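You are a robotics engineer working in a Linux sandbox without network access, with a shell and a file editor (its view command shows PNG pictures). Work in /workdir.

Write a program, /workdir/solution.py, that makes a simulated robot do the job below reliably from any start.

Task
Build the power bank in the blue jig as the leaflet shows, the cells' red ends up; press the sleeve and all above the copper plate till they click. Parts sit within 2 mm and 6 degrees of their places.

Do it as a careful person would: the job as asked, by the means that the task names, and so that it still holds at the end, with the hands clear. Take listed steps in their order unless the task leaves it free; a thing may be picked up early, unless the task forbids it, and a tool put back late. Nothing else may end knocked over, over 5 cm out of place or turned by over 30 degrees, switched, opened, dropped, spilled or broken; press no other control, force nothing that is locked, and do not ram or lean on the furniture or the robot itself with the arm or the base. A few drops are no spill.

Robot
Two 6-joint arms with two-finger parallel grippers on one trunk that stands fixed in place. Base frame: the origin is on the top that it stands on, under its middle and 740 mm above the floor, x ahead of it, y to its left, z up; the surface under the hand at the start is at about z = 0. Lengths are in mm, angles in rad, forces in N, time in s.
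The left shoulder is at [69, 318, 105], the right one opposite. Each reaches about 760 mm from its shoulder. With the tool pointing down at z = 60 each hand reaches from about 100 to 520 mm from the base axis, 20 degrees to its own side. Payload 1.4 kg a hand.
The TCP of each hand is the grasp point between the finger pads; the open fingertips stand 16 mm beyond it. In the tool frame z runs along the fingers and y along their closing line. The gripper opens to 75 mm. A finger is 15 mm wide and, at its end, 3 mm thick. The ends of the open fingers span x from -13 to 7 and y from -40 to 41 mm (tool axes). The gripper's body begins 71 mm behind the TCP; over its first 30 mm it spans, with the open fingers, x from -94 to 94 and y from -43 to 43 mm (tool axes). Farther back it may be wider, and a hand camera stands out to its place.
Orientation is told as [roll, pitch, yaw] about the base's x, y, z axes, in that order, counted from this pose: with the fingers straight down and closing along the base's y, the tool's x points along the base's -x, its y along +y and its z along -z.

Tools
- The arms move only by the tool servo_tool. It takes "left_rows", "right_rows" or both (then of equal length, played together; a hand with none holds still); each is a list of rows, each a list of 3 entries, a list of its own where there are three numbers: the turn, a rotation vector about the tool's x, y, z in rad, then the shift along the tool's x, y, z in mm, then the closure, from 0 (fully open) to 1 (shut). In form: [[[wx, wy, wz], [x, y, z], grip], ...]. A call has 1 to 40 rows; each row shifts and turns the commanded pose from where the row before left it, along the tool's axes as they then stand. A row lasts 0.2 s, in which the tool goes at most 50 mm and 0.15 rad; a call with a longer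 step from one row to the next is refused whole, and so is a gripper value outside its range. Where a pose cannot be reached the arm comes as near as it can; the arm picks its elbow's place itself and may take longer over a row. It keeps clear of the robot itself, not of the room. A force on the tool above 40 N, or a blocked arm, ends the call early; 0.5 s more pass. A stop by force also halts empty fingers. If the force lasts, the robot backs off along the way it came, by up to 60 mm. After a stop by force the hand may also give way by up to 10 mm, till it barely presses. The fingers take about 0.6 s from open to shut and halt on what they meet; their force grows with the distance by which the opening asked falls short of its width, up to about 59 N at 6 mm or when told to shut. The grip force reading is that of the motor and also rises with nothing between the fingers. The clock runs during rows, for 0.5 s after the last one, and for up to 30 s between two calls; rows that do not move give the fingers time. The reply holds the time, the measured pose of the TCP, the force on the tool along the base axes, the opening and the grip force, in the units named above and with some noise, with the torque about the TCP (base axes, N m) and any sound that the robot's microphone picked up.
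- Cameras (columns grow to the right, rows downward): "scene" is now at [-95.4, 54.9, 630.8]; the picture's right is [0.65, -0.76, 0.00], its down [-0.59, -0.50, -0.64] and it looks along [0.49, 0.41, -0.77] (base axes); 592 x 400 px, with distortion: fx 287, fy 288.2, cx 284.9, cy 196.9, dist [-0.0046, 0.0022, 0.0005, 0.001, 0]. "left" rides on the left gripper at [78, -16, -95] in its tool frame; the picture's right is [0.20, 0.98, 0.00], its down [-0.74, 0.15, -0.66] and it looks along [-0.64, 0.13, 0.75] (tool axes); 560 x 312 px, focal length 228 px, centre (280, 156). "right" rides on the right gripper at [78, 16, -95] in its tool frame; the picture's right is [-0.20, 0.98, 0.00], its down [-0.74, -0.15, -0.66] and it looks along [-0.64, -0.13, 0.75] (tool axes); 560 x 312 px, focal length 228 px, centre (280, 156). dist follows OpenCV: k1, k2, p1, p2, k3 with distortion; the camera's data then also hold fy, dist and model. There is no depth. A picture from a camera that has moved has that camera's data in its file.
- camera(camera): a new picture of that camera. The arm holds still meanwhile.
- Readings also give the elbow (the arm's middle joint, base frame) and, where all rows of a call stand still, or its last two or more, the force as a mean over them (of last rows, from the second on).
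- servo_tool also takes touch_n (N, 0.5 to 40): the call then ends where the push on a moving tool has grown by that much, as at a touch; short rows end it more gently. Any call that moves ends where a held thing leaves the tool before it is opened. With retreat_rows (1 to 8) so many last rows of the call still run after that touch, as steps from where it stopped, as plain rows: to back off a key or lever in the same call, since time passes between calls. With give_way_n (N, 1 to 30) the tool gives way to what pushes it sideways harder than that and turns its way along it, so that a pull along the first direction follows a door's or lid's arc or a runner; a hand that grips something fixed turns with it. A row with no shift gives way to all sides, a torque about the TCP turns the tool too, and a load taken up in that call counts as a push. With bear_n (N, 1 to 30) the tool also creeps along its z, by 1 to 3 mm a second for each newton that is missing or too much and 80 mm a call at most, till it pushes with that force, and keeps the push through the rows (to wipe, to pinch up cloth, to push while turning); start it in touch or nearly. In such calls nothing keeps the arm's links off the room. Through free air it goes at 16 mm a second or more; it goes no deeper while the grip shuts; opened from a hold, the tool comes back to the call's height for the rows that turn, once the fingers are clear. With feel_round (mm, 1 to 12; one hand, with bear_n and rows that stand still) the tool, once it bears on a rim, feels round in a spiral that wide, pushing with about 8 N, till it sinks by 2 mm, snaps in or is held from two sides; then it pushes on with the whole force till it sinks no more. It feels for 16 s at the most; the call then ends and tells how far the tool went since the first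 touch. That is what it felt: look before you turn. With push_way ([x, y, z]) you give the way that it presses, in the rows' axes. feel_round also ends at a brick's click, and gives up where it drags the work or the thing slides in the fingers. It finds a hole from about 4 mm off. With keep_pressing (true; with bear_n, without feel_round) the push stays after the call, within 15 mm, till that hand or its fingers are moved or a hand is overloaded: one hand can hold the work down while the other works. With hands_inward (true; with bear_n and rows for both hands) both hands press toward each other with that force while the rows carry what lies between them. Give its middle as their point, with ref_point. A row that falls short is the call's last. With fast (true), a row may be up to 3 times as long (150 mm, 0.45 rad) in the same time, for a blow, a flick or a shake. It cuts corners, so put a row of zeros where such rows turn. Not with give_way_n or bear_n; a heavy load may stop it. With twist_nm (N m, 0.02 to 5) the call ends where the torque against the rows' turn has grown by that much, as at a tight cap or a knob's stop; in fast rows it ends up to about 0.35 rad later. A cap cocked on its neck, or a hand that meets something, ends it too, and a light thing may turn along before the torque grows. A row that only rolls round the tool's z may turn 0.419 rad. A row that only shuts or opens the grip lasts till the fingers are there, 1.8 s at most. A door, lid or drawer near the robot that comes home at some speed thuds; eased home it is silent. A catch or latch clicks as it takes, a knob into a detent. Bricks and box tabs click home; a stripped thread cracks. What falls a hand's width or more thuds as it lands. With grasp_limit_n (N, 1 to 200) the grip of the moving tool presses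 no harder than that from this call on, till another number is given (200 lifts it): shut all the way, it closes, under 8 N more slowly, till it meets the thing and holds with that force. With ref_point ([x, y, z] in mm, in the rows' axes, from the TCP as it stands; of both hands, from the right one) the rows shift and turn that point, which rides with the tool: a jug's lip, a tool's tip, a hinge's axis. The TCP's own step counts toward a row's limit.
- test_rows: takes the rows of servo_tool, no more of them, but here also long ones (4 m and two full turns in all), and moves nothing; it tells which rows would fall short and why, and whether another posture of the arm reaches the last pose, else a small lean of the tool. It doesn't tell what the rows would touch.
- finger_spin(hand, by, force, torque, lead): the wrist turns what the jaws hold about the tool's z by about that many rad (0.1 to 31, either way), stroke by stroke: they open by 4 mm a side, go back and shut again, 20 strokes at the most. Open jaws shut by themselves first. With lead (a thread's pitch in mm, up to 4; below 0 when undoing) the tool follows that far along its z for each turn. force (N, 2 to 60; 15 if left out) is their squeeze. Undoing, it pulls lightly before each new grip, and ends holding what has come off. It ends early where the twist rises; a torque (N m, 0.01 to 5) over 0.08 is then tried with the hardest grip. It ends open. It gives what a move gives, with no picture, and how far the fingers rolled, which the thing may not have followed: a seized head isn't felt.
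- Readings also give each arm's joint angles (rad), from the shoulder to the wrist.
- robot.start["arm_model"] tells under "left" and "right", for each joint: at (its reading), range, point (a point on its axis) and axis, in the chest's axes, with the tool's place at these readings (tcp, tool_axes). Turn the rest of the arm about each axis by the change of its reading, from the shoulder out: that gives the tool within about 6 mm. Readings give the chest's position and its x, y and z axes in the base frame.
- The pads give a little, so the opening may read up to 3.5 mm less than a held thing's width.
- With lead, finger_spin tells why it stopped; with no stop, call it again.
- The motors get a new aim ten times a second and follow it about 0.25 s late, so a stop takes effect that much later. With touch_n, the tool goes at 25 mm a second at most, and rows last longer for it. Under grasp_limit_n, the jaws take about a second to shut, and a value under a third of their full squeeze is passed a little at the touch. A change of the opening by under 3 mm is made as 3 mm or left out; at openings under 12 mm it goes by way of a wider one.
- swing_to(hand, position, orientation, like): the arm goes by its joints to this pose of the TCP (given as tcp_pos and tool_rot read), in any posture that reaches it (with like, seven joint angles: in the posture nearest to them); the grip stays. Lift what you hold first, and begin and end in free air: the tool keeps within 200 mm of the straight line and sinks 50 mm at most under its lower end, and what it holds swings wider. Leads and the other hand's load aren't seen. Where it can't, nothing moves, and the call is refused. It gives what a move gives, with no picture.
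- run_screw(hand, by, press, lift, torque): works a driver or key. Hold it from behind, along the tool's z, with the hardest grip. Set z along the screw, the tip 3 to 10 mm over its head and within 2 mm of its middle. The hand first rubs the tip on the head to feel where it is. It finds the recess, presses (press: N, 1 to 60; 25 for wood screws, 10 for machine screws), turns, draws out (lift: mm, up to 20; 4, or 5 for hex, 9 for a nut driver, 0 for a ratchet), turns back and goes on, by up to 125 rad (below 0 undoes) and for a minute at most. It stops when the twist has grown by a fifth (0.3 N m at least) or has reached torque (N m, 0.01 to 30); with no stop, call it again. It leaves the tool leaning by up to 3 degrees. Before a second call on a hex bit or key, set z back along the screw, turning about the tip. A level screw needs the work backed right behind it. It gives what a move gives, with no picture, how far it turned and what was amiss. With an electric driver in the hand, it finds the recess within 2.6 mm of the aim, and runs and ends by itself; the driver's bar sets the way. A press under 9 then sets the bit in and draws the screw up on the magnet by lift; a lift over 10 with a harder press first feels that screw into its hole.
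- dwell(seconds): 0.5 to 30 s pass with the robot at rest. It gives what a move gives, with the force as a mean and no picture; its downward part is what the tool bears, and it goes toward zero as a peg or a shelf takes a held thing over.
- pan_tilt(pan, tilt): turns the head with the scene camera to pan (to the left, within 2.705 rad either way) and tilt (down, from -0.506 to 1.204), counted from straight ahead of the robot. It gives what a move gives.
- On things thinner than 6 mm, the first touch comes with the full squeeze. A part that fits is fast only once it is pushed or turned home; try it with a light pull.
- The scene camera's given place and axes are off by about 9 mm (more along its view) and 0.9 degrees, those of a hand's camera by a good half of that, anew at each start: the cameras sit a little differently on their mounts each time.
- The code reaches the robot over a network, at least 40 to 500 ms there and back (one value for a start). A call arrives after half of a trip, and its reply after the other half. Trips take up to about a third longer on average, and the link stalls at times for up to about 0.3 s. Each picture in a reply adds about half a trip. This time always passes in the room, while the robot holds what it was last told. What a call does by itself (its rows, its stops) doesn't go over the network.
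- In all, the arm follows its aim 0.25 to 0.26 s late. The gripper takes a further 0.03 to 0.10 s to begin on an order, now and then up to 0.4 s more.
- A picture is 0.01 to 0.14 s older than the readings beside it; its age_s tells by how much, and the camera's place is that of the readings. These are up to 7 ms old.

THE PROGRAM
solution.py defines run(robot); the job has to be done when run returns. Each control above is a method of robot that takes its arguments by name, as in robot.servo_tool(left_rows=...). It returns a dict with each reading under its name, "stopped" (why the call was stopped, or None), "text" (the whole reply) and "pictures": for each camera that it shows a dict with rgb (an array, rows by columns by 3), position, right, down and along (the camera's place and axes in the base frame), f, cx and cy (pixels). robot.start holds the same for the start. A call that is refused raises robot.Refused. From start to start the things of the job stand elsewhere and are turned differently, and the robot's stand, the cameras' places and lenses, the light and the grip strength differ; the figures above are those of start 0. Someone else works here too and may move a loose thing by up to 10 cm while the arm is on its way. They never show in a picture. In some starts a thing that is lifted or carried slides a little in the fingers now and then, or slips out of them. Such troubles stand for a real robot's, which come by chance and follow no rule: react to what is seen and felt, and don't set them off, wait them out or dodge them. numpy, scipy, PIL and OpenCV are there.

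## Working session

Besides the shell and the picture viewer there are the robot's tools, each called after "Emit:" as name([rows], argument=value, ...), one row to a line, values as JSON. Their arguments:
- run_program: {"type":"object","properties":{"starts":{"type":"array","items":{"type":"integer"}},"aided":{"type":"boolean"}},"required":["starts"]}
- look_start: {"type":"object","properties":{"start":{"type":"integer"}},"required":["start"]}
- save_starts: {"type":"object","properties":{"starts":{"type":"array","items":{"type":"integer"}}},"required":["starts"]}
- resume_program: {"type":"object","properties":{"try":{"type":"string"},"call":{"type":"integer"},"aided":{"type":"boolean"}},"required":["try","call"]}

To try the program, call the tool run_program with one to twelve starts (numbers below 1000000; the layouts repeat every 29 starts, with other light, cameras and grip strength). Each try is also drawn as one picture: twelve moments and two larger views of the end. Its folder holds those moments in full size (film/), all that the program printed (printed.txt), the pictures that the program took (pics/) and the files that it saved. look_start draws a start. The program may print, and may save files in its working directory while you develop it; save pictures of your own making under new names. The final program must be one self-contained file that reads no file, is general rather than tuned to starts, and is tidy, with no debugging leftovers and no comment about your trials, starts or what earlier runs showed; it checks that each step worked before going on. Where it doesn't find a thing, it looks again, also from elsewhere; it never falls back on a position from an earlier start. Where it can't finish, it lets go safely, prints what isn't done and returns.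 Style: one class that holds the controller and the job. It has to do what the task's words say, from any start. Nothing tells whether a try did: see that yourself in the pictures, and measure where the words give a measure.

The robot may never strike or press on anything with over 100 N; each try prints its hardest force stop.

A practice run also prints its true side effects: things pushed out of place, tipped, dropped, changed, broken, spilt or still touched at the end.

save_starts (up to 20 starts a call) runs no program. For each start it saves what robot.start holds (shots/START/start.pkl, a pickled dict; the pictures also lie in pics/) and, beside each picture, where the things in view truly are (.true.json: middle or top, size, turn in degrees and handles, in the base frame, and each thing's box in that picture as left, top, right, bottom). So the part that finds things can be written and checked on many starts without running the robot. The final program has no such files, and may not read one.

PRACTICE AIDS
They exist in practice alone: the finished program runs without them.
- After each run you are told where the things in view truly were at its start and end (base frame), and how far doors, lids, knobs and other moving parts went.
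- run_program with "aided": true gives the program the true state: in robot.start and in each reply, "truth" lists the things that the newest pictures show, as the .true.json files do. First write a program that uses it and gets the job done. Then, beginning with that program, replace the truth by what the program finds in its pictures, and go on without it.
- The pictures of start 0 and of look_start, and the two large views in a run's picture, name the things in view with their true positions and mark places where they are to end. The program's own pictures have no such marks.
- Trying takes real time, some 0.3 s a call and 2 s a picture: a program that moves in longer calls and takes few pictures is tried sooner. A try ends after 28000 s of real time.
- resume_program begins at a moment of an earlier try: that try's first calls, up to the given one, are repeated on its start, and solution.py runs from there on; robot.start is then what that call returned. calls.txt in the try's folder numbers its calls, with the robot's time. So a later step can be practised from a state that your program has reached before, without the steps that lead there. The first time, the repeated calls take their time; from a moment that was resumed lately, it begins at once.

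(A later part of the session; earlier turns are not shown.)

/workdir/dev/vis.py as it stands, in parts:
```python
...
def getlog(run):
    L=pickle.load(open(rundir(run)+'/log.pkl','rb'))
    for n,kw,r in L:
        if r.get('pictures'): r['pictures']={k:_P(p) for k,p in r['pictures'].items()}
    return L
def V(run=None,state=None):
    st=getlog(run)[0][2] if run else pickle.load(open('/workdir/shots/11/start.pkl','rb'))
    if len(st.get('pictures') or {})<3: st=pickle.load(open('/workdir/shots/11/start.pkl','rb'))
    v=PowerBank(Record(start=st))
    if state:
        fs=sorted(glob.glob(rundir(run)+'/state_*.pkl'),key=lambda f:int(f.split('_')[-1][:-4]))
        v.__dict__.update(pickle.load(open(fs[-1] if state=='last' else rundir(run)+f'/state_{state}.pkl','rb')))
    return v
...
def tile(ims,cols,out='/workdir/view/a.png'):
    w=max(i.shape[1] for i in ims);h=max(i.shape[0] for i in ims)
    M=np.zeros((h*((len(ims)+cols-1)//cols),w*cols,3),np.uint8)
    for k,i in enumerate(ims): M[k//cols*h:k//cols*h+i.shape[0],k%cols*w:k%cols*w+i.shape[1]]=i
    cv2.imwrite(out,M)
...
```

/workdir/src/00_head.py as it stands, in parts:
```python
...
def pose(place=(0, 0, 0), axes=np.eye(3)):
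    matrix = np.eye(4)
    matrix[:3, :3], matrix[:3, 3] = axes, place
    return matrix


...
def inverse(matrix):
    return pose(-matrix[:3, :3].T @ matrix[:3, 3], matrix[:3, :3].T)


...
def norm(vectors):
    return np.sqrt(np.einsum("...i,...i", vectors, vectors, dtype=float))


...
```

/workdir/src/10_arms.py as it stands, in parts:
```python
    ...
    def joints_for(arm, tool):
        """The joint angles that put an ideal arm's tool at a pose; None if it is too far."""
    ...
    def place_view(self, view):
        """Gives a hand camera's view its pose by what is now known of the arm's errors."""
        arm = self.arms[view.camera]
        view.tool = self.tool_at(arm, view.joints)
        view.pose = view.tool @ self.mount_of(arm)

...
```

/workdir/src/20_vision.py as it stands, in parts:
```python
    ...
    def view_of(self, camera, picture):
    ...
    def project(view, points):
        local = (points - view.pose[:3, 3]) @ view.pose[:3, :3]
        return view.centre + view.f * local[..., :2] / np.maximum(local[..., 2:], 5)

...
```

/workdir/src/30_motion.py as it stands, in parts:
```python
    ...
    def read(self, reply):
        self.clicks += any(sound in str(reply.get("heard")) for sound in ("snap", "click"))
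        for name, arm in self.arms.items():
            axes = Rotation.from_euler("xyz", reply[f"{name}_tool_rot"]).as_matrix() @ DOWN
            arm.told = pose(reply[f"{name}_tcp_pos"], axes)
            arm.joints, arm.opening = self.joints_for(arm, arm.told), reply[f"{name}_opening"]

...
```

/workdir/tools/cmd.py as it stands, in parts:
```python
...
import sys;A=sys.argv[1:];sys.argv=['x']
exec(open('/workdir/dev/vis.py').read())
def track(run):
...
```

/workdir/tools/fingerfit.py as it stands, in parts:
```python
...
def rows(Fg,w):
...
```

```bash
cd /workdir && cat src/40_survey.py
```

```text
    # ------------------------------------------------------------------ things

    def add(self, name, place, loft=0.3, wobble=0.0, built=False, free=100.0):
        """Enters a thing, with the doubt in its height, tilt and place. Records compare by their number."""
        self.count += 1
        self.things.append(Record(number=self.count, name=name, pose=place, level=place[2, 3], loft=loft,
                                  wobble=wobble, free=free, proof=1.0, built=built, slot=None, looks=0))
        return self.things[-1]

    def middle(self, thing):
        return carry(thing.pose, Z * self.models[thing.name].top / 2)

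    def around(self, thing=None):
        """The other things, as shapes that may hide one."""
        posts = [("post", pose(place)) for place in [np.zeros(3)] + [arm.base for arm in self.arms.values()]]
        return posts + [(other.name, other.pose) for other in self.things if other is not thing and other.name not in ("tray", "foot")]

    def missing(self):
        """The names of the parts of which too few are known for sure."""
        names = [thing.name for thing in self.things if thing.proof >= SURE]
        return [name for name in PARTS if names.count(name) < (len(HOLES) if name == "cell" else 1)]

    def loose(self, name=None):
        return [thing for thing in self.things if not thing.built and name in (None, thing.name)]

    def tall(self):
        """The names of the loose parts that could be in the hand's way wherever someone puts them."""
        return [thing.name for thing in self.loose() if self.models[thing.name].top > 20]

    def look(self, arm):
        view = self.view_of(arm.name, self.robot.camera(camera=arm.name)["pictures"][arm.name])
        view.joints = self.joints_for(arm, view.told @ inverse(arm.mount))
        view.opening = arm.opening + 1.6 * bool(arm.held)
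        arm.joints = view.joints
        self.place_view(view)
        self.mask_fingers(view)
        return view

    def shows(self, view, point, limit=360):
        pixel, ray = self.project(view, point), point - view.pose[:3, 3]
        inside = (pixel > -15).all() and (pixel < np.array(view.free.shape[::-1]) + 15).all()
        return inside and norm(ray) < limit and ray @ view.pose[:3, 2] > 40

    def sight(self, view, thing, least=3.0):
        """Looks for a known thing in a view, as far round its place as that is in doubt."""
        parts, doubt = [(thing.name, np.eye(4))], self.doubt_in(view, thing)
        reach = 2.5 * np.sqrt(np.diag(doubt)[3:].max())
        others = self.before(view, parts, thing.pose, self.around(thing), reach)
        first, widths = thing.pose, (2, 1, 0.6)
        if max(reach, least) > 3:
            swing = 0 if self.models[thing.name].radius < 15 else min(2.5 * doubt[2, 2] ** 0.5, 0.25)
            doubt = doubt + spread(0, least / 2, least / 2, 0)
            first = self.locate(view, parts, first, doubt, np.clip(reach, least, 70), swing, others).pose
            widths = (3, 2, 1, 0.6) if reach > 20 else widths
        found = self.grade(view, parts, self.fit(view, parts, thing.pose, doubt, others, first, widths), others)
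        nearness = np.clip((400 - norm(self.middle(thing) - view.pose[:3, 3])) / 170, 0, 1)
        found.proof = max(found.quality - self.models[thing.name].fair, -0.2) * nearness * np.clip(2 * found.share - 0.7, 0, 1)
        return found

    def review(self, view, things):
        """Sights things in a view; what it confirms gains proof and serves the calibration."""
        for thing in things:
            if self.shows(view, self.middle(thing)):
                found = self.sight(view, thing, 20 if thing.name == "foot" else 3)
                self.say("  sight", thing.name, thing.number, found.score, found.fill, found.quality, found.share, gap(thing.pose, found.pose)[2:] * [57, 1, 1, 1])
                thing.proof = min(thing.proof + found.proof * (not thing.built), 1.0)
                if (found.share > 0.4 or found.count > 60) and found.quality > self.models[thing.name].fair + 0.03:
                    self.note(view, thing, found)
                elif found.share > 0.5 and not thing.built:
                    view.denied.append(thing)
                if thing.proof < 0:
                    self.things.remove(thing)
        if view.seen:
            self.calibrate()
            self.place_view(view)

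    def cover(self, view, mask, points, margin=2):
        """Blanks the hull of some points in a mask of the view."""
        points = points[(points - view.pose[:3, 3]) @ view.pose[:3, 2] > 15]
        if len(points) > 2:
            hull = cv2.convexHull(np.int32(np.rint(self.project(view, points))))
            cv2.fillConvexPoly(mask, hull, 0)
            cv2.polylines(mask, [hull], True, 0, 2 * margin)

    def unexplained(self, view, name, colour):
        """A mask of where in a view a patch of a colour may tell of another part of one kind."""
        mask, corners = view.free.copy(), np.array(list(itertools.product((-1, 1), repeat=3)))
        for place, half, _ in self.fixtures(self.arms[view.camera]) if colour in NEUTRAL else ():
            if max(half) < 400:
                edges = np.linspace(corners * (1, 1, -1), corners, 8).reshape(-1, 3)
                self.cover(view, mask, carry(place, edges * half * (0.85, 0.85, 1)), 0)
        for thing in self.things:
            model = self.models[thing.name]
            rival = thing.name != name and model.radius * model.top < 300 and not thing.built
            solid = thing.name not in BEARERS or thing.name == "foot" and colour == "black"
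            if solid and thing.proof >= SURE and not rival and thing not in view.denied:
                self.cover(view, mask, carry(thing.pose, model.skin))
        return mask

    def blobs(self, view, colour, mask, least=6):
        """The pixels of each patch of a colour, the largest first."""
        patches = np.uint8(self.colour_map(view, colour) > 0.6) & mask
        if colour == "grey":
            patches = cv2.morphologyEx(patches, cv2.MORPH_OPEN, np.ones((7, 7)))
        count, labels, stats, _ = cv2.connectedComponentsWithStats(patches)
        large = sorted((k for k in range(1, count) if stats[k, 4] >= least), key=lambda k: -stats[k, 4])
        return [np.argwhere(labels == k)[:, ::-1] for k in large[:40]]

    def tipped(self, name, point, yaw, tilt=np.pi / 2):
        """The pose of a round part that rests with its middle over a point and its top tilted toward a yaw."""
        model = self.models[name]
        height = (model.half[0] - 1) * np.sin(tilt) + model.top / 2 * np.cos(tilt)
        return flat(*point, yaw) @ pose(Z * height, turn(Y * tilt)) @ pose(-Z * model.top / 2)

    def guesses(self, view, name, blob, height):
        """The poses that a patch suggests for a part, each with how far to search in yaw."""
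        part = PARTS[name]
        spot = self.unproject(view, blob.mean(0), part.level + height)[:2]
        points = np.array([self.unproject(view, pixel, part.level + min(height, 9))[:2] for pixel in blob[::len(blob) // 60 + 1]])
        axis, centre = np.linalg.eigh(np.cov(points.T))[1][:, 1], (*points.mean(0), 0)
        yaw = np.arctan2(axis[1], axis[0])
        if part.turns:
            yaw -= np.pi / 2 * (name == "port cover")
            swing = np.pi / 2 if height > 15 else 0.35
            return [(flat(*spot, part.level, yaw + k * np.pi), swing) for k in range(3 - part.turns)]
        return [(place, 0) for place in [flat(*spot)] + (self.fallen(name, centre, yaw) if height < 40 else [])]

    def fallen(self, name, point, yaw):
        """The ways in which a round part may lie or lean over a point."""
        places = [self.tipped(name, point, yaw + k * np.pi / 5) for k in range(0, 10, 5 if name == "cell" else 1)]
        return places + [self.tipped(name, point, k * np.pi / 3, 0.6) for k in range(6 * (name == "indicator"))]

    def on_table(self, point):
        return (-60 < point[0] < self.jig.pose[0, 3] + 340 and -400 < point[1] - self.jig.pose[1, 3] < 560
                and self.distances(self.boxes(self.walls), np.r_[point[:2], 5, 0][None]).min() > -8)

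    def discover(self, view, name):
        """Looks for more parts of one kind in the unexplained parts of a view."""
        part, model = PARTS[name], self.models[name]
        for colour, height, size in part.cues:
            mask = self.unexplained(view, name, colour)
            for blob in self.blobs(view, colour, mask):
                spot = self.unproject(view, blob.mean(0), part.level + height)
                ray = spot - view.pose[:3, 3]
                extent = np.sqrt(len(blob) * (unit(ray) @ view.pose[:3, 2]) ** 3) * norm(ray) / view.f
                if not (0.5 < extent / size < 1.7 and norm(ray) < 330 and self.on_table(spot)) or self.lookup(mask, blob).mean() < 0.5:
                    continue
                self.try_out(view, name, self.guesses(view, name, blob, height), 4 if model.radius < 15 else 10 + height / 3, mask)

    def best_fits(self, view, name, guesses, reach):
        """The fits of the most promising guesses at a part, the best first."""
        parts, (loft, wobble) = [(name, np.eye(4))], self.unrest(name)
        others = self.before(view, parts, guesses[0][0], self.around(), 40)
        others = [other for other in others if other[0] != name or norm(gap(other[1], guesses[0][0])[3:]) > 12]
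        offers = [offer for place, swing in guesses
                  for offer in self.search(view, parts, place, reach, swing, others)[:3 if swing else 1]]
        fits = [self.grade(view, parts, self.fit(view, parts, place, spread(wobble + 0.3, 20, 10, loft + 0.7), others), others)
                for score, place in sorted(offers, key=lambda offer: -offer[0])[:4] if score > 0.15]
        return sorted((found for found in fits if found.share > 0.6), key=lambda found: -found.quality)

    def small(self, name):
        return self.models[name].radius < 15 and name != "cell"

    def unrest(self, name):
        """By how many mm and degrees a loose part may be off its level and off the plumb."""
        return (4.0, 4.0) if self.small(name) else (1.0 if PARTS[name].level else 0.3, 0.0)

    def try_out(self, view, name, guesses, reach, mask):
        """Fits the most promising guesses at a part and claims the best of them."""
        model, fits = self.models[name], self.best_fits(view, name, guesses, reach)
        self.say("  guess", name, [(round(float(f.quality), 2), f.pose[:3, 3].round(), float(f.pose[2, 2].round(1))) for f in fits[:2]])
        for found in fits[:3]:
            if found.quality > max(model.fair + 0.05, 0.8 * fits[0].quality) and self.claim(name, found.pose):
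                self.cover(view, mask, carry(found.pose, model.skin))

    def rested(self, name, place, level):
        """The pose on a level support that is nearest to a fitted one."""
        tilt = np.arccos(np.clip(place[2, 2], -1, 1))
        if tilt < (0.42 if name == "indicator" else 0.9):
            return flat(*place[:2, 3], level, yaw_of(place))
        middle = carry(place, Z * self.models[name].top / 2)
        return self.tipped(name, (*middle[:2], level), np.arctan2(place[1, 2], place[0, 2]), tilt if tilt < 0.9 else np.pi / 2)

    def weigh(self, thing):
        """A thing's fits in all kept views that show it, and the proof that they add up to."""
        fits = [(view, self.sight(view, thing)) for view in self.views if self.shows(view, self.middle(thing))]
        return fits, sum(found.proof for _, found in fits)

    def clash(self, first, second):
        """Whether two things would take up the same room."""
        small, large = sorted((first, second), key=lambda thing: self.models[thing.name].radius)
        if large.name == "tray" and small.name != "tray" or large.name in BEARERS and self.models[small.name].radius < 15:
            return False
        model = self.models[large.name]
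        beyond = np.abs(carry(inverse(large.pose), self.middle(small)) - Z * model.top / 2) - np.r_[model.half, model.top / 2 + 10]
        return beyond.max() < 0.4 * min(self.models[small.name].half)

    def claim(self, name, place):
        """Enters a newly fitted part, unless the kept views deny it or favour another in its room."""
        known = self.things
        thing = self.add(name, self.rested(name, place, PARTS[name].level), *self.unrest(name))
        rivals = [other for other in known[:-1] if self.clash(thing, other)]
        self.things = rest = [other for other in known[:-1] if other not in rivals]
        fits, proof = self.weigh(thing)
        if proof < 0.03 or any(other.built or self.weigh(other)[1] > proof - 0.02 for other in rivals):
            self.things = known[:-1]
            return False
        self.things, thing.proof = rest + [thing], min(proof, 1.0)
        for other in rivals:
            other.proof = -1
        for view, found in fits:
            if found.proof > 0:
                self.note(view, thing, found)
        self.calibrate(1)
        self.say("  NEW", name, thing.number, proof, self.middle(thing), thing.pose[2, 2], [(o.name, o.number) for o in rivals])
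        return True

    def scan(self, view):
        """Takes from a view all that it tells of the arm's errors and of the things on the table."""
        things = [thing for thing in self.things if thing not in self.stack[1:]]
        for large in (True, False):
            self.review(view, [thing for thing in things if (self.models[thing.name].radius > 30) == large])
        self.views = self.views[-17:] + [view]
        self.interest *= 1 - 0.85 * self.coverage(view, self.table, True)
        for name in sorted({*self.missing(), *self.tall(), *(thing.name for thing in view.denied)}, key=lambda name: -self.models[name].radius * self.models[name].top):
            self.discover(view, name)
        for kept in self.views:
            self.place_view(kept)
            kept.maps = {key: value for key, value in kept.maps.items() if key == "edges"}
        for first, second in itertools.combinations(self.things, 2):
            if first.name == second.name and min(first.proof, second.proof) >= 0 and not second.built and self.clash(first, second):
                weaker = min(first, second, key=lambda thing: thing.proof + thing.built)
                weaker.proof = -1
                self.things.remove(weaker)

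    # ------------------------------------------------------------------ survey

    def find_jig(self, views):
        fits = []
        for view in views:
            for blob in self.blobs(view, "blue", view.free, 250)[:6]:
                place = self.unproject(view, blob.mean(0), 10)
                if 100 < place[0] < 450:
                    fits.append(self.locate(view, [("jig", np.eye(4))], flat(*place[:2], 0, -np.pi / 2),
                                            spread(1, 10, 20, 8), 25, 0.2))
        best = max(fits, key=lambda found: found.score * found.share, default=None)
        if best is None or best.score < 0.25:
            return None
        return self.add("jig", flat(*best.pose[:2, 3], 0, yaw_of(best.pose)), 0.1, built=True)

    def find_walls(self, views, margin):
        """Boxes for the wall at the table's left end and for the leaflets that lean at its back."""
        x, y = self.jig.pose[:2, 3]
        ahead, across = np.arange(x + 170, x + 400, 2.0), np.arange(y - 1000, y + 800, 4.0)
        grid = np.dstack([*np.meshgrid(ahead, across, indexing="ij"), np.zeros((len(ahead), len(across)))])
        maps = {colour: np.max([cv2.remap(self.colour_map(view, colour), np.float32(self.project(view, grid)), None, cv2.INTER_LINEAR)
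                                for view in views], 0) > 0.5 for colour in ("paper", "wood")}
        wall = max(across[maps["wood"].mean(0) > 0.3].max(initial=0), y + 450)
        boxes = [(pose((0, wall - margin + 500, 0)), (2000, 500, 2000), 0)]
        paper = cv2.morphologyEx(np.uint8(maps["paper"] & (across < wall - 30)), cv2.MORPH_OPEN, np.ones((2, 2)))
        count, labels, stats, _ = cv2.connectedComponentsWithStats(cv2.morphologyEx(paper, cv2.MORPH_CLOSE, np.ones((9, 9))))
        for label in np.flatnonzero((stats[:, 2] > 40) & (stats[:, 1] + stats[:, 3] == len(ahead)) & (np.arange(count) > 0)):
            hull = cv2.convexHull(np.argwhere(labels == label)[:, ::-1])
            sheet = cv2.fillConvexPoly(np.zeros_like(paper), hull, 1) > 0
            foot = np.where(sheet.any(0), ahead[sheet.argmax(0)], np.inf)
            front = foot < np.percentile(foot[sheet.any(0)], 25) + 14
            slope, offset = np.polyfit(across[front], foot[front], 1)
            low, high = across[front][[0, -1]]
            place = flat(offset + slope * (low + high) / 2, (low + high) / 2, 0, -slope) @ pose(axes=turn(Y * LEAFLET_LEAN))
            boxes.append((place @ pose((60 - margin, 0, 140)), (60, (high - low) / 2 + margin + 5, 200), 0))
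        return boxes

    def viewpoint(self, arm, target, distance):
        """A random posture, or None, from which the camera has a point in front of the fingers."""
        outward = unit((target - arm.base) * (1, 1, 0))
        spot = carry(self.mount_of(arm), unit(np.array([0, -0.28, 1])) * distance)
        yaw, lean, roll = self.chance.uniform((-1.7, -0.3, -0.25), (1.7, 0.8, 0.25))
        axes = turn(np.cross(outward, Z) * lean) @ turn(outward * roll) @ turn(Z * (np.arctan2(*outward[1::-1]) + yaw)) @ DOWN
        return self.reach(arm, pose(target - axes @ spot, axes), 0.08)

    def sight_fingers(self, view):
        free, view.free = view.free, np.ones_like(view.free)
        parts, doubt = [("fingers", np.eye(4))], spread(0.8, 0.8, 6, 6)
        fits = [self.fit(view, parts, view.tool, doubt, first=first, widths=(3, 2, 1, 0.6))
                for _, first in self.search(view, parts, view.tool, 14, 0, axes=view.pose[:3, :3])]
        found, view.free = max(fits, key=lambda found: found.score), free
        if found.score > 0.5:
            self.note(view, None, found)

    def study(self, arm):
        """Calibrates an arm on pictures of the jig and of its own fingers, which it returns."""
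        views, target = [], self.jig.pose[:3, 3]
        for distance in (330, 270, 230, 200, 200):
            boxes, margin = self.obstacles(arm), min(self.slop(arm), 45) + 8
            postures = []
            for extra in np.repeat(np.arange(0, 200, 20), 60):
                joints = self.viewpoint(arm, target, distance + extra)
                if joints is not None and self.room(arm, joints, boxes, CRUISE - 5) > margin:
                    postures.append(joints)
                    if len(postures) == (25 if views else 1):
                        break
            postures.sort(key=lambda joints: -min([norm((joints - view.joints) * (2, 1, 1, 1, 2, 0.6)) for view in views] + [9]))
            if any(self.travel(arm, joints) for joints in postures[:4]):
                views.append(self.look(arm))
                self.learn(views[-1])
        arm.last, arm.studied = views[-1], True
        return views

    def learn(self, view):
        self.sight_fingers(view)
        found = self.sight(view, self.jig)
        if found.quality > 0.27 and found.share > 0.4:
            self.note(view, self.jig, found)
        self.calibrate(3)

    def rescan(self, view):
        """Scans a view that was taken before its arm was calibrated."""
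        self.place_view(view)
        self.mask_fingers(view)
        view.seen[:] = [seen for seen in view.seen if not seen.thing]
        self.sightings = [sighting for sighting in self.sightings if sighting.seen]
        self.scan(view)

    def coverage(self, view, points, exact=False):
        """How well a view shows each point of the table, from 0 to 1; exactly, with what hides them."""
        rays = points - view.pose[:3, 3]
        pixels = self.project(view, points)
        shown = ((pixels > 12) & (pixels < np.array(view.free.shape[::-1]) - 12)).all(1)
        shown &= (self.lookup(view.free, pixels) > 0) & (-rays[:, 2] > 0.5 * norm(rays)) & (rays @ view.pose[:3, 2] > 50)
        for name, place in self.around() if exact else ():
            if self.models[name].radius > 30 and self.models[name].top > 20:
                chosen = shown & (norm(points[:, :2] - place[:2, 3]) > 20)
                shown[chosen] = ~self.hides(name, place, view.pose[:3, 3], points[chosen])
        return shown * np.clip((360 - norm(rays)) / 130, 0, 1)

    def best_views(self, arm, points, interest):
        """The postures of an arm that show most of what is of interest, each with its worth."""
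        boxes, offers = self.obstacles(arm), []
        for target in points[self.chance.choice(len(points), 300, p=interest / interest.sum())]:
            joints = self.viewpoint(arm, target, self.chance.uniform(170, 280))
            if joints is not None:
                view = Record(pose=self.tool_at(arm, joints) @ self.mount_of(arm), f=arm.last.f, centre=arm.last.centre, free=arm.last.free)
                offers.append((self.coverage(view, points) @ interest, joints, view))
        offers.sort(key=lambda offer: -offer[0])
        free = (offer for offer in offers if self.room(arm, offer[1], boxes, CRUISE - 10) > 10)
        return [(self.coverage(view, points, True) @ interest, arm, joints) for _, joints, view in itertools.islice(free, 6)]

    def use(self, arm):
        """Parks the other arm."""
        for other in self.arms.values():
            if other is not arm:
                self.park(other)
        self.busy = arm

    def explore(self, names, limit=40):
        """Looks at the least known parts of the table until no part of these names is missing."""
        for _ in range(limit):
            if not set(names) & set(self.missing()):
                break
            doubtful = [thing for thing in self.loose() if thing.proof < SURE and thing.name in self.missing()]
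            points = np.vstack([self.table] + [self.middle(thing) + Z * self.models[thing.name].top / 4 for thing in doubtful])
            interest = np.r_[self.interest, [(20 + 200 * thing.proof) * 0.5 ** thing.looks for thing in doubtful]] + 1e-6
            offers = [offer for arm in self.arms.values() for offer in self.best_views(arm, points, interest)]
            for worth, arm, joints in sorted(offers, key=lambda offer: -offer[0] * (1.5 if offer[1] is self.busy else 1)):
                self.use(arm)
                if self.travel(arm, joints):
                    break
            view = self.look(self.busy)
            self.say("explore", self.busy.name, worth, self.interest.sum(), self.missing(), [(t.name, round(float(t.proof), 2)) for t in doubtful])
            for thing in doubtful:
                thing.looks += self.coverage(view, self.middle(thing)[None])[0]
            self.scan(view)
        return not set(names) & set(self.missing())

    def anchor(self, scenes, margin):
        """Gives the scene camera's views their poses by the large known things, and finds the walls anew."""
        parts = [(thing.name, inverse(self.jig.pose) @ thing.pose) for thing in self.things if self.models[thing.name].radius > 30]
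        for view in scenes:
            found = self.locate(view, parts, self.jig.pose, spread(1, 1, 12, 10), 30, 0.0)
            found = self.fit(view, parts, self.jig.pose, spread(1, 1, 12, 10), first=found.pose)
            self.say("anchor", found.score, gap(self.jig.pose, found.pose) * [57, 57, 57, 1, 1, 1])
            if found.score > 0.25:
                view.pose = self.jig.pose @ inverse(found.pose) @ view.pose
        self.walls = self.find_walls(scenes, margin)

    def find_furniture(self, scenes):
        """Enters the rack and the trays, which low fingers could meet; the next job's tray is kept clear of."""
        for name, offset in (("rack", (-185, 15)), ("next tray", (415, 30))):
            fits = [self.locate(view, [(name, np.eye(4))], self.jig.pose @ flat(*offset), spread(0.3, 20, 50, 0.5), 80, 0.4, self.around())
                    for view in scenes]
            found = max(fits, key=lambda found: found.score * found.share)
            self.say(name, found.score, found.quality, found.pose[:3, 3])
            if found.score > 0.33 and name == "rack":
                self.add(name, self.rested(name, found.pose, 0), built=True)
            elif found.score > 0.33:
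                place = self.rested(name, found.pose, 0)
                self.walls += [(raised(place, 4), (75, 110, 4), 0), (raised(place, 12), (60, 100, 12), 0)]
        for plate in self.loose("copper plate")[:1]:
            yaw = wrap(yaw_of(plate.pose) + np.pi / 2, np.pi) - np.pi / 2
            self.add("tray", flat(*plate.pose[:2, 3], 0, yaw) @ flat(35, 0), built=True)

    def survey(self):
        """Finds the jig, calibrates both arms and finds all parts; False if there is no jig."""
        for arm in self.arms.values():
            self.park(arm)
        scenes = []
        for pans in ((0.55, -0.45), (0.1, 1.0, -0.9)):
            for pan in pans if not self.jig else ():
                self.robot.pan_tilt(pan=pan, tilt=0.95)
                scenes.append(self.view_of("scene", self.robot.camera(camera="scene")["pictures"]["scene"]))
            self.jig = self.jig or self.find_jig(scenes)
        if not self.jig:
            return False
        x, y = self.jig.pose[:2, 3]
        self.walls = self.find_walls(scenes, 25)
        self.table = np.array([(a, b, 10) for a in np.arange(-15, x + 300, 15) for b in np.arange(y - 370, y + 520, 15) if self.on_table((a, b))], float)
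        self.interest = np.exp(-norm(self.table - (x + 40, y + 40, 10)) / 400)
        views = []
        for arm in sorted(self.arms.values(), key=lambda arm: -norm(arm.base - self.jig.pose[:3, 3])):
            self.use(arm)
            views += self.study(arm)
        for arm in self.arms.values():
            self.add("foot", pose(arm.base), 0.5, built=True, free=0.01)
        for view in views[::-1]:
            self.rescan(view)
        self.anchor(scenes, 8)
        self.explore(PARTS)
        self.anchor(scenes, 3)
        self.find_furniture(scenes)
        return True
```

```bash
cd /workdir && cat tools/sh.py tools/lg.sh && ls runs 2>/dev/null | tail -3; ls -d */ ; ls tries | tail -12; sed -n 1,60p dev/vis.py | cut -c1-170
```

```text
"""sh.py run n1 n2 ... [crop=x0,y0,x1,y1] [cols=2]: tile show pictures"""
import sys,glob,cv2,numpy as np
import os
if os.path.exists('/workdir/view/a.png'): os.remove('/workdir/view/a.png')
d=glob.glob('/workdir/runs/'+sys.argv[1]+'*')[0];crop=(250,0,900,560);cols=2;sc=1;fs=[]
for a in sys.argv[2:]:
    if a.startswith('crop='): crop=eval(a[5:])
    elif a.startswith('cols='): cols=int(a[5:])
    elif a.startswith('sc='): sc=float(a[3:])
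    elif '/' in a: r,n=a.split('/');fs.append(glob.glob('/workdir/runs/'+r+'*')[0]+'/show/%03d.png'%int(n))
    else: fs.append(d+'/show/%03d.png'%int(a))
ims=[cv2.resize(cv2.imread(f)[crop[1]:crop[3],crop[0]:crop[2]],None,fx=sc,fy=sc,interpolation=cv2.INTER_AREA if sc<1 else cv2.INTER_CUBIC) for f in fs];h,w=ims[0].shape[:2]
M=np.zeros((h*((len(ims)+cols-1)//cols),w*cols,3),np.uint8)
for k,i in enumerate(ims): M[k//cols*h:k//cols*h+h,k%cols*w:k%cols*w+w]=i
cv2.imwrite('/workdir/view/a.png',M)
#!/bin/bash
# lg.sh RUN FROM TO [extra grep -v]   (FROM/TO: regex)
awk -v a="$2" -v b="$3" '$0~a{f=1} f{print} f&&$0~b{exit}' runs/$1*/log.txt | grep -v "PIC\|  sight\|guess\|grasp_limit${4:+\|$4}" | sed 's/np.float64//g; s/  */ /g; s/\[ /[/g' | cut -c1-${W:-170}
026_start47
026_start48
026_start61
dev/
pics/
runs/
shots/
src/
start0/
tools/
view/
import sys,pickle,numpy as np,cv2,glob,os,time
exec(''.join(open(f).read() for f in sorted(glob.glob('/workdir/src/[0-9]*.py'))))
np.set_printoptions(precision=2,suppress=True,linewidth=170)
I4=np.eye(4)
VERB=[0]
def _say(self,*a):
    if VERB[0]: print(*[round(float(x),2) if isinstance(x,(float,np.floating)) else x for x in a])
PowerBank.say=_say;PowerBank.show=lambda *a:None;PowerBank.mark=lambda s,t:None
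def rundir(run): return glob.glob(f'/workdir/runs/{run}*')[0]
class _P(dict):
    def __getitem__(s,k): return cv2.imdecode(s['png'],1) if k=='rgb' and dict.get(s,'rgb') is None else dict.__getitem__(s,k)
def getlog(run):
    L=pickle.load(open(rundir(run)+'/log.pkl','rb'))
    for n,kw,r in L:
        if r.get('pictures'): r['pictures']={k:_P(p) for k,p in r['pictures'].items()}
    return L
def V(run=None,state=None):
    st=getlog(run)[0][2] if run else pickle.load(open('/workdir/shots/11/start.pkl','rb'))
    if len(st.get('pictures') or {})<3: st=pickle.load(open('/workdir/shots/11/start.pkl','rb'))
    v=PowerBank(Record(start=st))
    if state:
        fs=sorted(glob.glob(rundir(run)+'/state_*.pkl'),key=lambda f:int(f.split('_')[-1][:-4]))
        v.__dict__.update(pickle.load(open(fs[-1] if state=='last' else rundir(run)+f'/state_{state}.pkl','rb')))
    return v
def loadviews(v,run,scene=False,only=None):
    L=getlog(run);last=L[0][2];out=[];k=0
    for n,kw,r in L:
        if 'clock' in r: last=r
        if n=='camera':
            k+=1
            if only and k not in only: continue
            for h,p in r['pictures'].items():
                if h=='scene' and not scene: continue
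                w=v.view_of(h,p);w.name=f'{run[:3]}/{k}';w.k=k;w.truth=r.get('truth')
                if h!='scene':
                    arm=v.arms[h];w.joints=v.joints_for(arm,w.told@inverse(arm.mount));w.opening=last[h+'_opening'];v.place_view(w)
                out.append(w)
    return out
def overlay(v,view,fits,sc=3,pad=25,box=None,gam=.75,title='',dots=True,full=False):
    px=np.vstack(([] if full else [f.seen.pixels for f in fits if f.count]) or [np.array([[0,0],[599,399]])])
    lo=np.maximum(px.min(0)-pad,0).astype(int);hi=np.minimum(px.max(0)+pad,view.free.shape[::-1]).astype(int)
    if box: sc=min(box[0]/(hi[0]-lo[0]),box[1]/(hi[1]-lo[1]))
    im=(255*np.clip(view.image[lo[1]:hi[1],lo[0]:hi[0]]/235,0,1)**gam).astype(np.uint8)[...,::-1]
    im=cv2.resize(im,None,fx=sc,fy=sc,interpolation=cv2.INTER_CUBIC)
    for f in fits:
        if not f.count or not dots: continue
        for p,w in zip(f.seen.pixels,f.pull):
            cv2.circle(im,tuple(np.rint(((p-lo+.5)*sc-.5)*16).astype(int)),14 if sc>1.6 else 6,(0,255,0) if w>.25 else (255,0,255),-1,cv2.LINE_AA,4)
    if view.camera!='scene': im=im[::-1,::-1].copy()
    cv2.putText(im,title,(3,12),0,.42,(0,255,255))
    return im
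def tile(ims,cols,out='/workdir/view/a.png'):
    w=max(i.shape[1] for i in ims);h=max(i.shape[0] for i in ims)
    M=np.zeros((h*((len(ims)+cols-1)//cols),w*cols,3),np.uint8)
    for k,i in enumerate(ims): M[k//cols*h:k//cols*h+i.shape[0],k%cols*w:k%cols*w+i.shape[1]]=i
    cv2.imwrite(out,M)
def upgrade(v):
    for h,a in v.arms.items():
        if len(a.errors)==16: a.errors=np.r_[a.errors[:10],0,0,0,a.errors[10:]];a.slot=ERRORS*(h=='right')
    for s in v.sightings:ls: cannot access 'tries': No such file or directory
```

```bash
cd /workdir && ls runs | grep -E "^02[34]" ; for s in 47 40 42; do echo == $s; grep -n "SHOW.*button\|PIC.*button" runs/024_start$s/log.txt | head -20 | cut -c1-80; done; ls runs/024_start47 | head -20; sed -n 1,60p dev/mixin.py 2>/dev/null | cut -c1-160 || ls dev
```

```text
023_start29
024_start33
024_start35
024_start40
024_start42
024_start46
024_start47
024_start48
024_start55
024_start61
== 47
== 40
== 42
calls.txt
film
film.png
log.pkl
log.txt
pics
printed.txt
show
solution.py
state_105.pkl
state_115.pkl
state_127.pkl
state_134.pkl
state_146.pkl
state_152.pkl
state_164.pkl
state_171.pkl
state_183.pkl
state_190.pkl
state_202.pkl


# ---- dev only
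import pickle, time, os, traceback
np.set_printoptions(precision=2, suppress=True, linewidth=200)
def _pack(r):
    if not r.get('pictures'): return r
    return dict(r, pictures={k: dict(p, rgb=None, png=cv2.imencode('.png', np.asarray(p['rgb']))[1]) for k, p in r['pictures'].items()})
class Tap:
    def __init__(s, robot): s.r = robot; s.start = robot.start; s.Refused = robot.Refused; s.log = [('start', {}, robot.start)]; s.n = globals().get('CALL0', 0)
    def __getattr__(s, name):
        def f(**kw):
            if time.time() - T0 > globals().get('WALL', 3300): raise RuntimeError('wall time')
            r = getattr(s.r, name)(**kw); s.n += 1; s.log.append((name, kw, _pack(r)))
            if name == 'camera': s.pic += 1; print('   #%d PIC %d %s' % (s.n, s.pic, kw['camera']), file=s.out, flush=True)
            if name == 'servo_tool':
                h = 'left' if 'left_rows' in kw else 'right'; o = {k: v for k, v in kw.items() if 'rows' not in k}
                odd = {k: v for k, v in r.items() if not k.startswith(('left_', 'right_', 'chest', 'head', 'text', 'clock', 'pictures', 'stopped', 'truth')) and
                if r['stopped'] or odd or o: print('   #%d %s n=%d %s pos %s F %s op %s %s %s' % (s.n, h[0], len(kw[h + '_rows']), o, r[h + '_tcp_pos'], r[h + '
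            return r
        return f
def _say(self, *a): print(*[round(float(x), 2) if isinstance(x, (float, np.floating)) else x for x in a], file=self.robot.out, flush=True)
PowerBank.say = _say
def _mark(self, tag):
    d = {k: v for k, v in self.__dict__.items() if k not in ('robot', 'models', 'say')}
    for a in self.arms.values():
        if a.last: a.last.maps = {}
    d['views'] = []
    pickle.dump(d, open('state_%d.pkl' % self.robot.n, 'wb')); self.say('== MARK', self.robot.n, tag, 'cpu %.0f' % time.process_time(), 'wall %.0f' % (time.time
PowerBank.mark = _mark
def _show(self, view, fits, title):
    im = (255 * np.clip(view.image / 235, 0, 1) ** .75).astype(np.uint8)[..., ::-1]; sc = 2
    im = cv2.resize(im, None, fx=sc, fy=sc, interpolation=cv2.INTER_CUBIC)
    for f, col in zip(fits, ((0, 255, 0), (255, 255, 0), (0, 255, 255))):
        for p, w in zip(f.seen.pixels, f.pull) if f.count else ():
            cv2.circle(im, tuple(np.rint(((p + .5) * sc - .5) * 16).astype(int)), 10, col if w > .25 else (255, 0, 255), -1, cv2.LINE_AA, 4)
    im = im[::-1, ::-1].copy(); cv2.putText(im, '%d %s' % (self.robot.n, title), (263, 20), 0, .6, (0, 255, 255))
    os.makedirs('show', exist_ok=True); cv2.imwrite('show/%03d.png' % self.robot.n, im)
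PowerBank.show = _show
def _blind(self):
    self.robot.pan_tilt(pan=2.6, tilt=-0.4); self.robot.camera(camera='scene')
PowerBank.blind = _blind
def run(robot):
    global T0
    T0 = time.time(); tap = Tap(robot)
    if globals().get('STATE'): tap.start = pickle.load(open('/workdir/shots/11/start.pkl', 'rb'))
    job = PowerBank(tap)
    try:
        if globals().get('STATE'):
            job.__dict__.update(pickle.load(open(STATE, 'rb')))
            job.skin = job.finger_points()
            for t in job.stack[1:]: t.pose[2, 3] = job.seat_of(t.name)[2, 3]
        job.build()
    except Exception:
        print(traceback.format_exc()[-1200:]); traceback.print_exc(file=tap.out)
    pickle.dump(tap.log, open('log.pkl', 'wb')); job.mark('end')
```

```bash
cd /workdir && cat > tools/btn.py <<'EOF'
exec(open('/workdir/dev/vis.py').read())
ims=[]
for run in sys.argv[1:]:
    v=V(run,'last');L=getlog(run);last=L[0][2];rows=[]
    for i,(n,kw,r) in enumerate(L):
        if n!='camera' or kw['camera']=='scene': continue
        tr=[t for t in (r.get('truth') or []) if 'button' in t['name']]
        if not tr: continue
        t=tr[0];h=kw['camera'];p=r['pictures'][h]
        w=v.view_of(h,p);arm=v.arms[h];w.joints=v.joints_for(arm,w.told@inverse(arm.mount));v.place_view(w)
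        m=np.array(t.get('middle') or t.get('top'),float);d=norm(m-w.pose[:3,3])
        if d>150: continue
        px=v.project(w,m).round().astype(int)
        if not(20<px[0]<540 and 20<px[1]<292): continue
        im=p['rgb'][px[1]-20:px[1]+20,px[0]-20:px[0]+20]
        im=(255*np.clip(im/200,0,1)**.7).astype(np.uint8)[::-1,::-1,::-1]
        im=cv2.resize(im,None,fx=4,fy=4,interpolation=cv2.INTER_CUBIC).copy()
        cv2.putText(im,'%s/%d t%s'%(run[-2:],i,t.get('tilt','?')),(2,12),0,.4,(0,255,255));rows.append(im)
    print(run,len(rows),t)
    ims+=rows[:8]+[np.zeros((160,160,3),np.uint8)]*(8-len(rows[:8]))
tile(ims,8)
EOF
python tools/btn.py 024_start47 024_start40 024_start42 024_start35 024_start46
```

```text
024_start47 0 {'name': 'button cap', 'centre': [124.0, -78.0, 7.0], 'size': [10.0, 10.0, 14.0], 'yaw': -75.0, 'tilt': 180, 'foot_top_z': [0.0, 14.0]}
024_start40 0 {'name': 'button cap', 'centre': [200.0, -1.0, 101.0], 'size': [10.0, 10.0, 14.0], 'yaw': 44.0, 'tilt': 0, 'foot_top_z': [94.0, 107.0]}
024_start42 0 {'name': 'button cap', 'centre': [249.0, -51.0, 101.0], 'size': [10.0, 10.0, 14.0], 'yaw': 108.0, 'tilt': 0, 'foot_top_z': [94.0, 107.0]}
024_start35 0 {'name': 'button cap', 'centre': [249.0, 199.0, 101.0], 'size': [10.0, 10.0, 14.0], 'yaw': 38.0, 'tilt': 0, 'foot_top_z': [94.0, 107.0]}
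024_start46 0 {'name': 'button cap', 'centre': [251.0, -1.0, 101.0], 'size': [10.0, 10.0, 14.0], 'yaw': -35.0, 'tilt': 0, 'foot_top_z': [94.0, 107.0]}/workdir/tools/btn.py:13: RuntimeWarning: invalid value encountered in cast
  px=v.project(w,m).round().astype(int)
```

View /workdir/view/a.png

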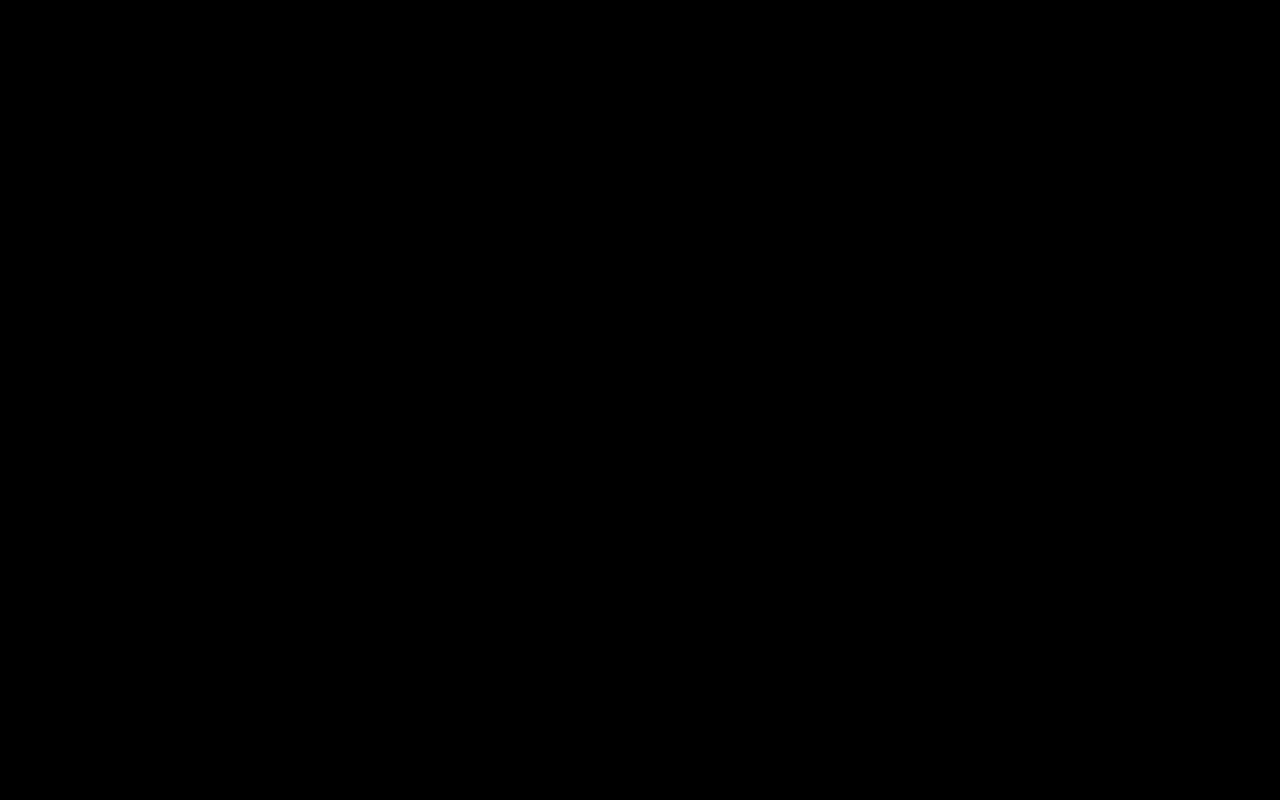

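```bash
cd /workdir && sed -i "s/t.get('middle') or t.get('top')/t['centre']/; s/d>150/d>175 or m[2]>30/; s/,t)$/)/" tools/btn.py && python tools/btn.py 024_start47 024_start40 024_start42 024_start35 024_start46
```

```text
024_start47 7
024_start40 4
024_start42 6
024_start35 2
024_start46 3
```

View /workdir/view/a.png

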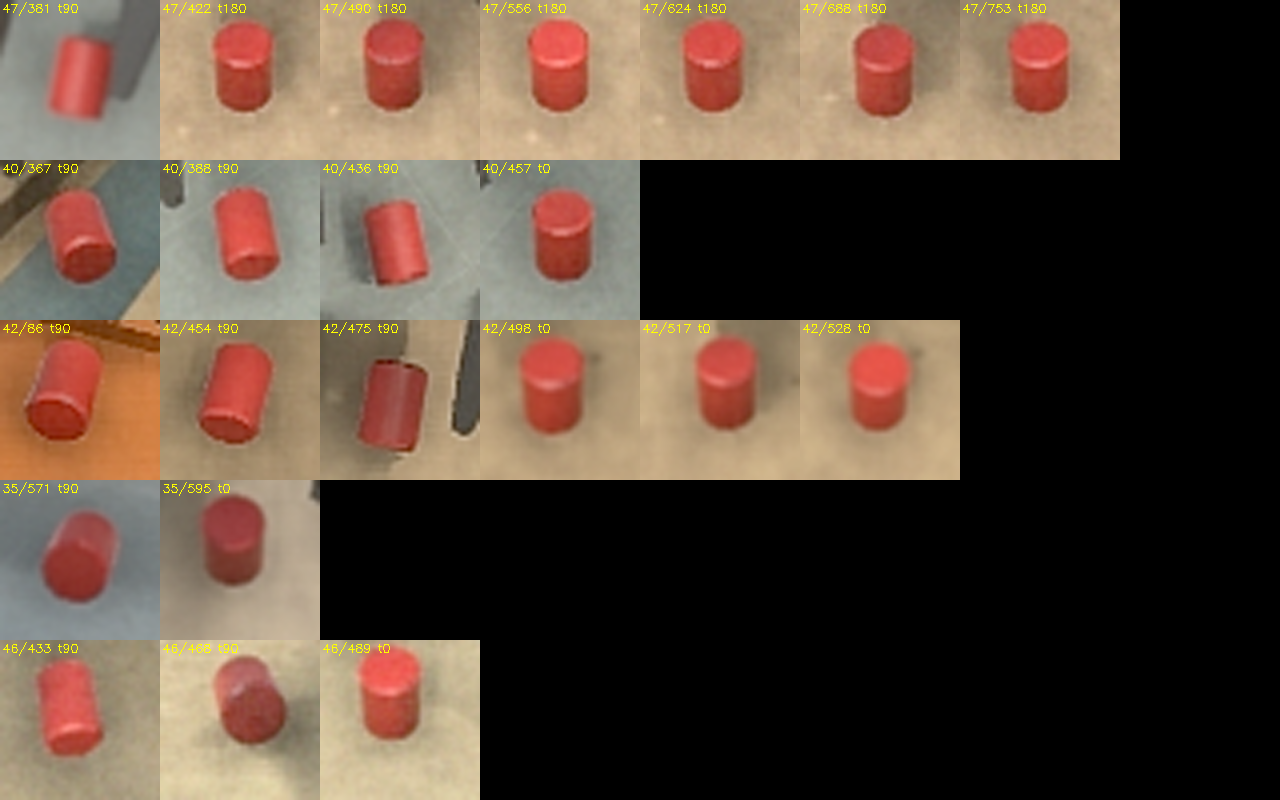

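```bash
cd /workdir && W=200 tools/lg.sh 024_start48 "built button" "XXXX" "land\|stack\|load\|explore\|NEW" | head -64
```

```text
== MARK 465 built button cpu 72 wall 1304 rss 348
SHIFT torch [397.56 -174.74 5.81] ('right', (12.924896741294177), array([165. , -77.17, 6.5 ]), (6.123233995736766e-17), array([0.95, 0. , -0.31]))
 stands 0.52 0.52 1.0 [(0.52, 1.0), (0.34, -0.0), (0.38, -1.0), (0.29, 0.3), (0.52, 1.0), (0.19, 0.0), (0.38, -1.0), (0.19, 0.1)]
 spot torch 0.55 1.0 [-8.12 -0.14 -0.1 0.44 -0.43 0.03]
 spot torch 0.46 1.0 [-11.48 4.88 0.8 -0.84 -0.38 -0.57]
 ground 1.7 -0.1 -0.32 -0.1
 put 0.8
SHIFT torch [166.77 -77.05 6.5 ] ('left', (13.575089774858323), array([150. , 152.07, 1.9 ]), (0.9563047559630354), array([-0.74, 0. , -0.67]))
 MISSED torch 23.5
SHIFT torch [167.27 -66.12 6.85] ('right', (10.337345420244418), array([120. , -35.17, 6.5 ]), (6.123233995736766e-17), array([-0.95, 0. , 0.31]))
 stands 0.44 0.45 -1.0 [(0.44, 1.0), (0.45, -1.0), (0.4, 0.1), (0.03, -0.1), (0.4, 0.1), (0.19, -0.1), (0.45, -1.0), (0.44, 1.0)]
 spot torch 0.4 1.0 [-0.71 0.02 -0.43 0.69 0.06 -0.01]
 spot torch 0.32 0.92 [-1.63 -0.28 -0.22 -0.15 0.27 -0.24]
 ground 2.54 1.6 0.5 1.6
 put 1.18
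SHIFT torch [121.03 -34.71 6.5 ] ('right', (9.26117252458868), array([120. , -35.17, 6.5 ]), (6.123233995736766e-17), array([-0.95, 0. , 0.31]))
 stands 0.44 0.45 -1.0 [(0.43, 1.0), (0.38, 0.0), (0.36, 0.0), (0.45, -1.0), (0.45, -1.0), (0.33, 0.1), (0.34, 0.1), (0.14, -0.1)]
 spot torch 0.42 1.0 [10.37 -0.18 -0.44 1.46 2.42 -1.74]
 spot torch 0.38 0.89 [11.59 0.42 -1.32 0.48 2.31 -0.8 ]
 ground 1.03 1.25 -1.0 1.25
 put 0.54
SHIFT torch [121.05 -35.68 6.5 ] ('right', (9.260637366626911), array([120. , -35.17, 6.5 ]), (6.123233995736766e-17), array([-0.95, 0. , 0.31]))
 stands 0.47 0.47 -1.0 [(0.47, 1.0), (0.47, -1.0), (0.38, 0.0), (0.38, 0.0), (0.47, -1.0), (0.47, 1.0), (0.4, 0.0), (0.38, 0.0)]
 spot torch 0.45 1.0 [-1.33 -0.25 -0.13 0.82 0.65 -0.61]
 spot torch 0.39 0.87 [12.61 1.04 -1.51 0.37 2.61 -2.5 ]
 ground 1.03 1.19 -1.0 1.19
 put 0.51
SHIFT torch [121.92 -32.08 6.5 ] ('right', (9.29037368313282), array([120. , -35.17, 6.5 ]), (6.123233995736766e-17), array([-0.95, 0. , 0.31]))
 stands 0.47 0.47 1.0 [(0.46, 1.0), (0.46, -1.0), (0.33, 0.0), (0.33, 0.0), (0.36, 0.0), (0.46, -1.0), (0.46, 1.0), (0.22, -0.4)]
 spot torch 0.36 1.0 [11.02 0.1 -0.7 4.39 3.04 -0.97]
 spot torch 0.38 0.85 [11.04 0.94 -1.76 0.58 2.32 -1.64]
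 ground 1.03 1.07 -1.0 1.07
 put 0.51
SHIFT torch [120.52 -34.42 6.5 ] ('right', (9.270697052791343), array([120. , -35.17, 6.5 ]), (6.123233995736766e-17), array([-0.95, 0. , 0.31]))
 stands 0.34 0.47 -1.0 [(0.47, 1.0), (0.35, 0.0), (0.35, 0.0), (0.03, -0.1), (0.47, -1.0), (0.47, 1.0), (0.11, -0.0), (0.18, 0.7)]
 RIVAL
 MISSED torch 23.5
SHIFT torch [122.89 -47.94 5.5 ] ('left', (13.313878690646758), array([150. , 152.07, 1.9 ]), (0.9563047559630354), array([-0.74, 0. , -0.67]))
 MISSED torch 23.5
SHIFT torch [121.63 -36.74 7.21] ('left', (10.752797973187077), array([150. , 174.83, 6.5 ]), (6.123233995736766e-17), array([0.95, 0. , -0.31]))
 stands 0.43 0.43 1.0 [(0.43, 1.0), (0.28, 0.0), (0.31, -1.0), (0.03, -0.1), (0.41, 1.0), (0.33, -1.0), (0.26, -0.1), (0.25, 0.0)]
 spot torch 0.42 1.0 [-15.92 -2.85 -0.57 0.39 -0.28 -0.48]
 MISSED torch 23.5
SHIFT torch [121.08 -36.72 7.44] ('left', (13.471705099636347), array([156. , 93.83, 6.5 ]), (6.123233995736766e-17), array([0.94, -0.34, 0. ]))
 stands 0.29 0.36 1.0 [(0.36, 1.0), (0.25, 0.1), (0.27, 0.1), (0.21, -0.1), (0.29, 0.0), (0.28, -0.0), (0.29, -1.0), (0.29, 1.0)]
 spot torch 0.34 1.0 [2.2 -0.14 0.4 1.78 1.71 0.25]
 spot torch 0.36 1.0 [3.15 0.41 -0.11 -1.91 1.44 -0.2 ]
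 ground 4.47 2.78 2.43 2.78
 put 0.98
== MARK 639 end cpu 116 wall 1604 rss 352
```

```bash
cd /workdir && cat tools/tr.py | head -20; python tools/tr.py 024_start48 440 900 torch | awk '{k=$0; sub(/^[0-9]+/,"",k); if(k!=p)print; p=k}' | cut -c1-100 | awk 'NR%3==1' | head -30
```

```text
"""tr.py RUN a b name...: truth of things along calls (only when changed)"""
import pickle,sys,glob,re
d=glob.glob('/workdir/runs/'+sys.argv[1]+'*')[0];L=pickle.load(open(d+'/log.pkl','rb'));a,b=int(sys.argv[2]),int(sys.argv[3]);last=None
m=re.search(r'CALL0=(\d+)',open(d+'/log.txt').read()[:200]);c0=int(m.group(1)) if m else 0
for i,(n,kw,r) in enumerate(L):
    if not a<=i+c0<=b: continue
    s=' | '.join('%s %s z%s t%s y%s'%(t['name'].split()[-1],[int(x) for x in t['centre'][:2]],[int(x) for x in t['foot_top_z']],t['tilt'],t.get('yaw')) for k in sys.argv[4:] for t in r.get('truth') or [] if k in t['name']).replace(', ',',').replace('.0','')
    if s!=last: print(i+c0,n[:5],len(kw.get('left_rows',kw.get('right_rows',[]))),s,r.get('heard') or '')
    last=s
440 servo 6 module [396,-178] z[-3,15] t90 y1 
479 servo 1 module [396,-178] z[-3,16] t90 y2 
483 servo 8 module [166,-69] z[5,23] t90 y-179 
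486 servo 1 module [166,-70] z[-3,15] t90 y-180 
520 servo 6 module [119,-42] z[83,101] t86 y173 
524 servo 2 module [122,-40] z[-2,16] t91 y-179 
540 servo 10 module [122,-39] z[82,101] t85 y170 
544 servo 5 module [122,-40] z[-3,16] t89 y179 
560 servo 1 module [123,-41] z[-3,15] t90 y179 
563 camer 0 module [120,-43] z[80,99] t85 y173 
566 servo 2 module [123,-37] z[-1,17] t90 y180 
582 servo 10 module [122,-40] z[81,100] t86 y172 
586 servo 5 module [121,-39] z[-3,15] t89 y179 
630 servo 1 module [121,-40] z[-2,16] t90 y-180 
634 servo 7 module [148,95] z[6,24] t90 y89 
637 servo 1 module [150,94] z[-3,15] t90 y89 
```

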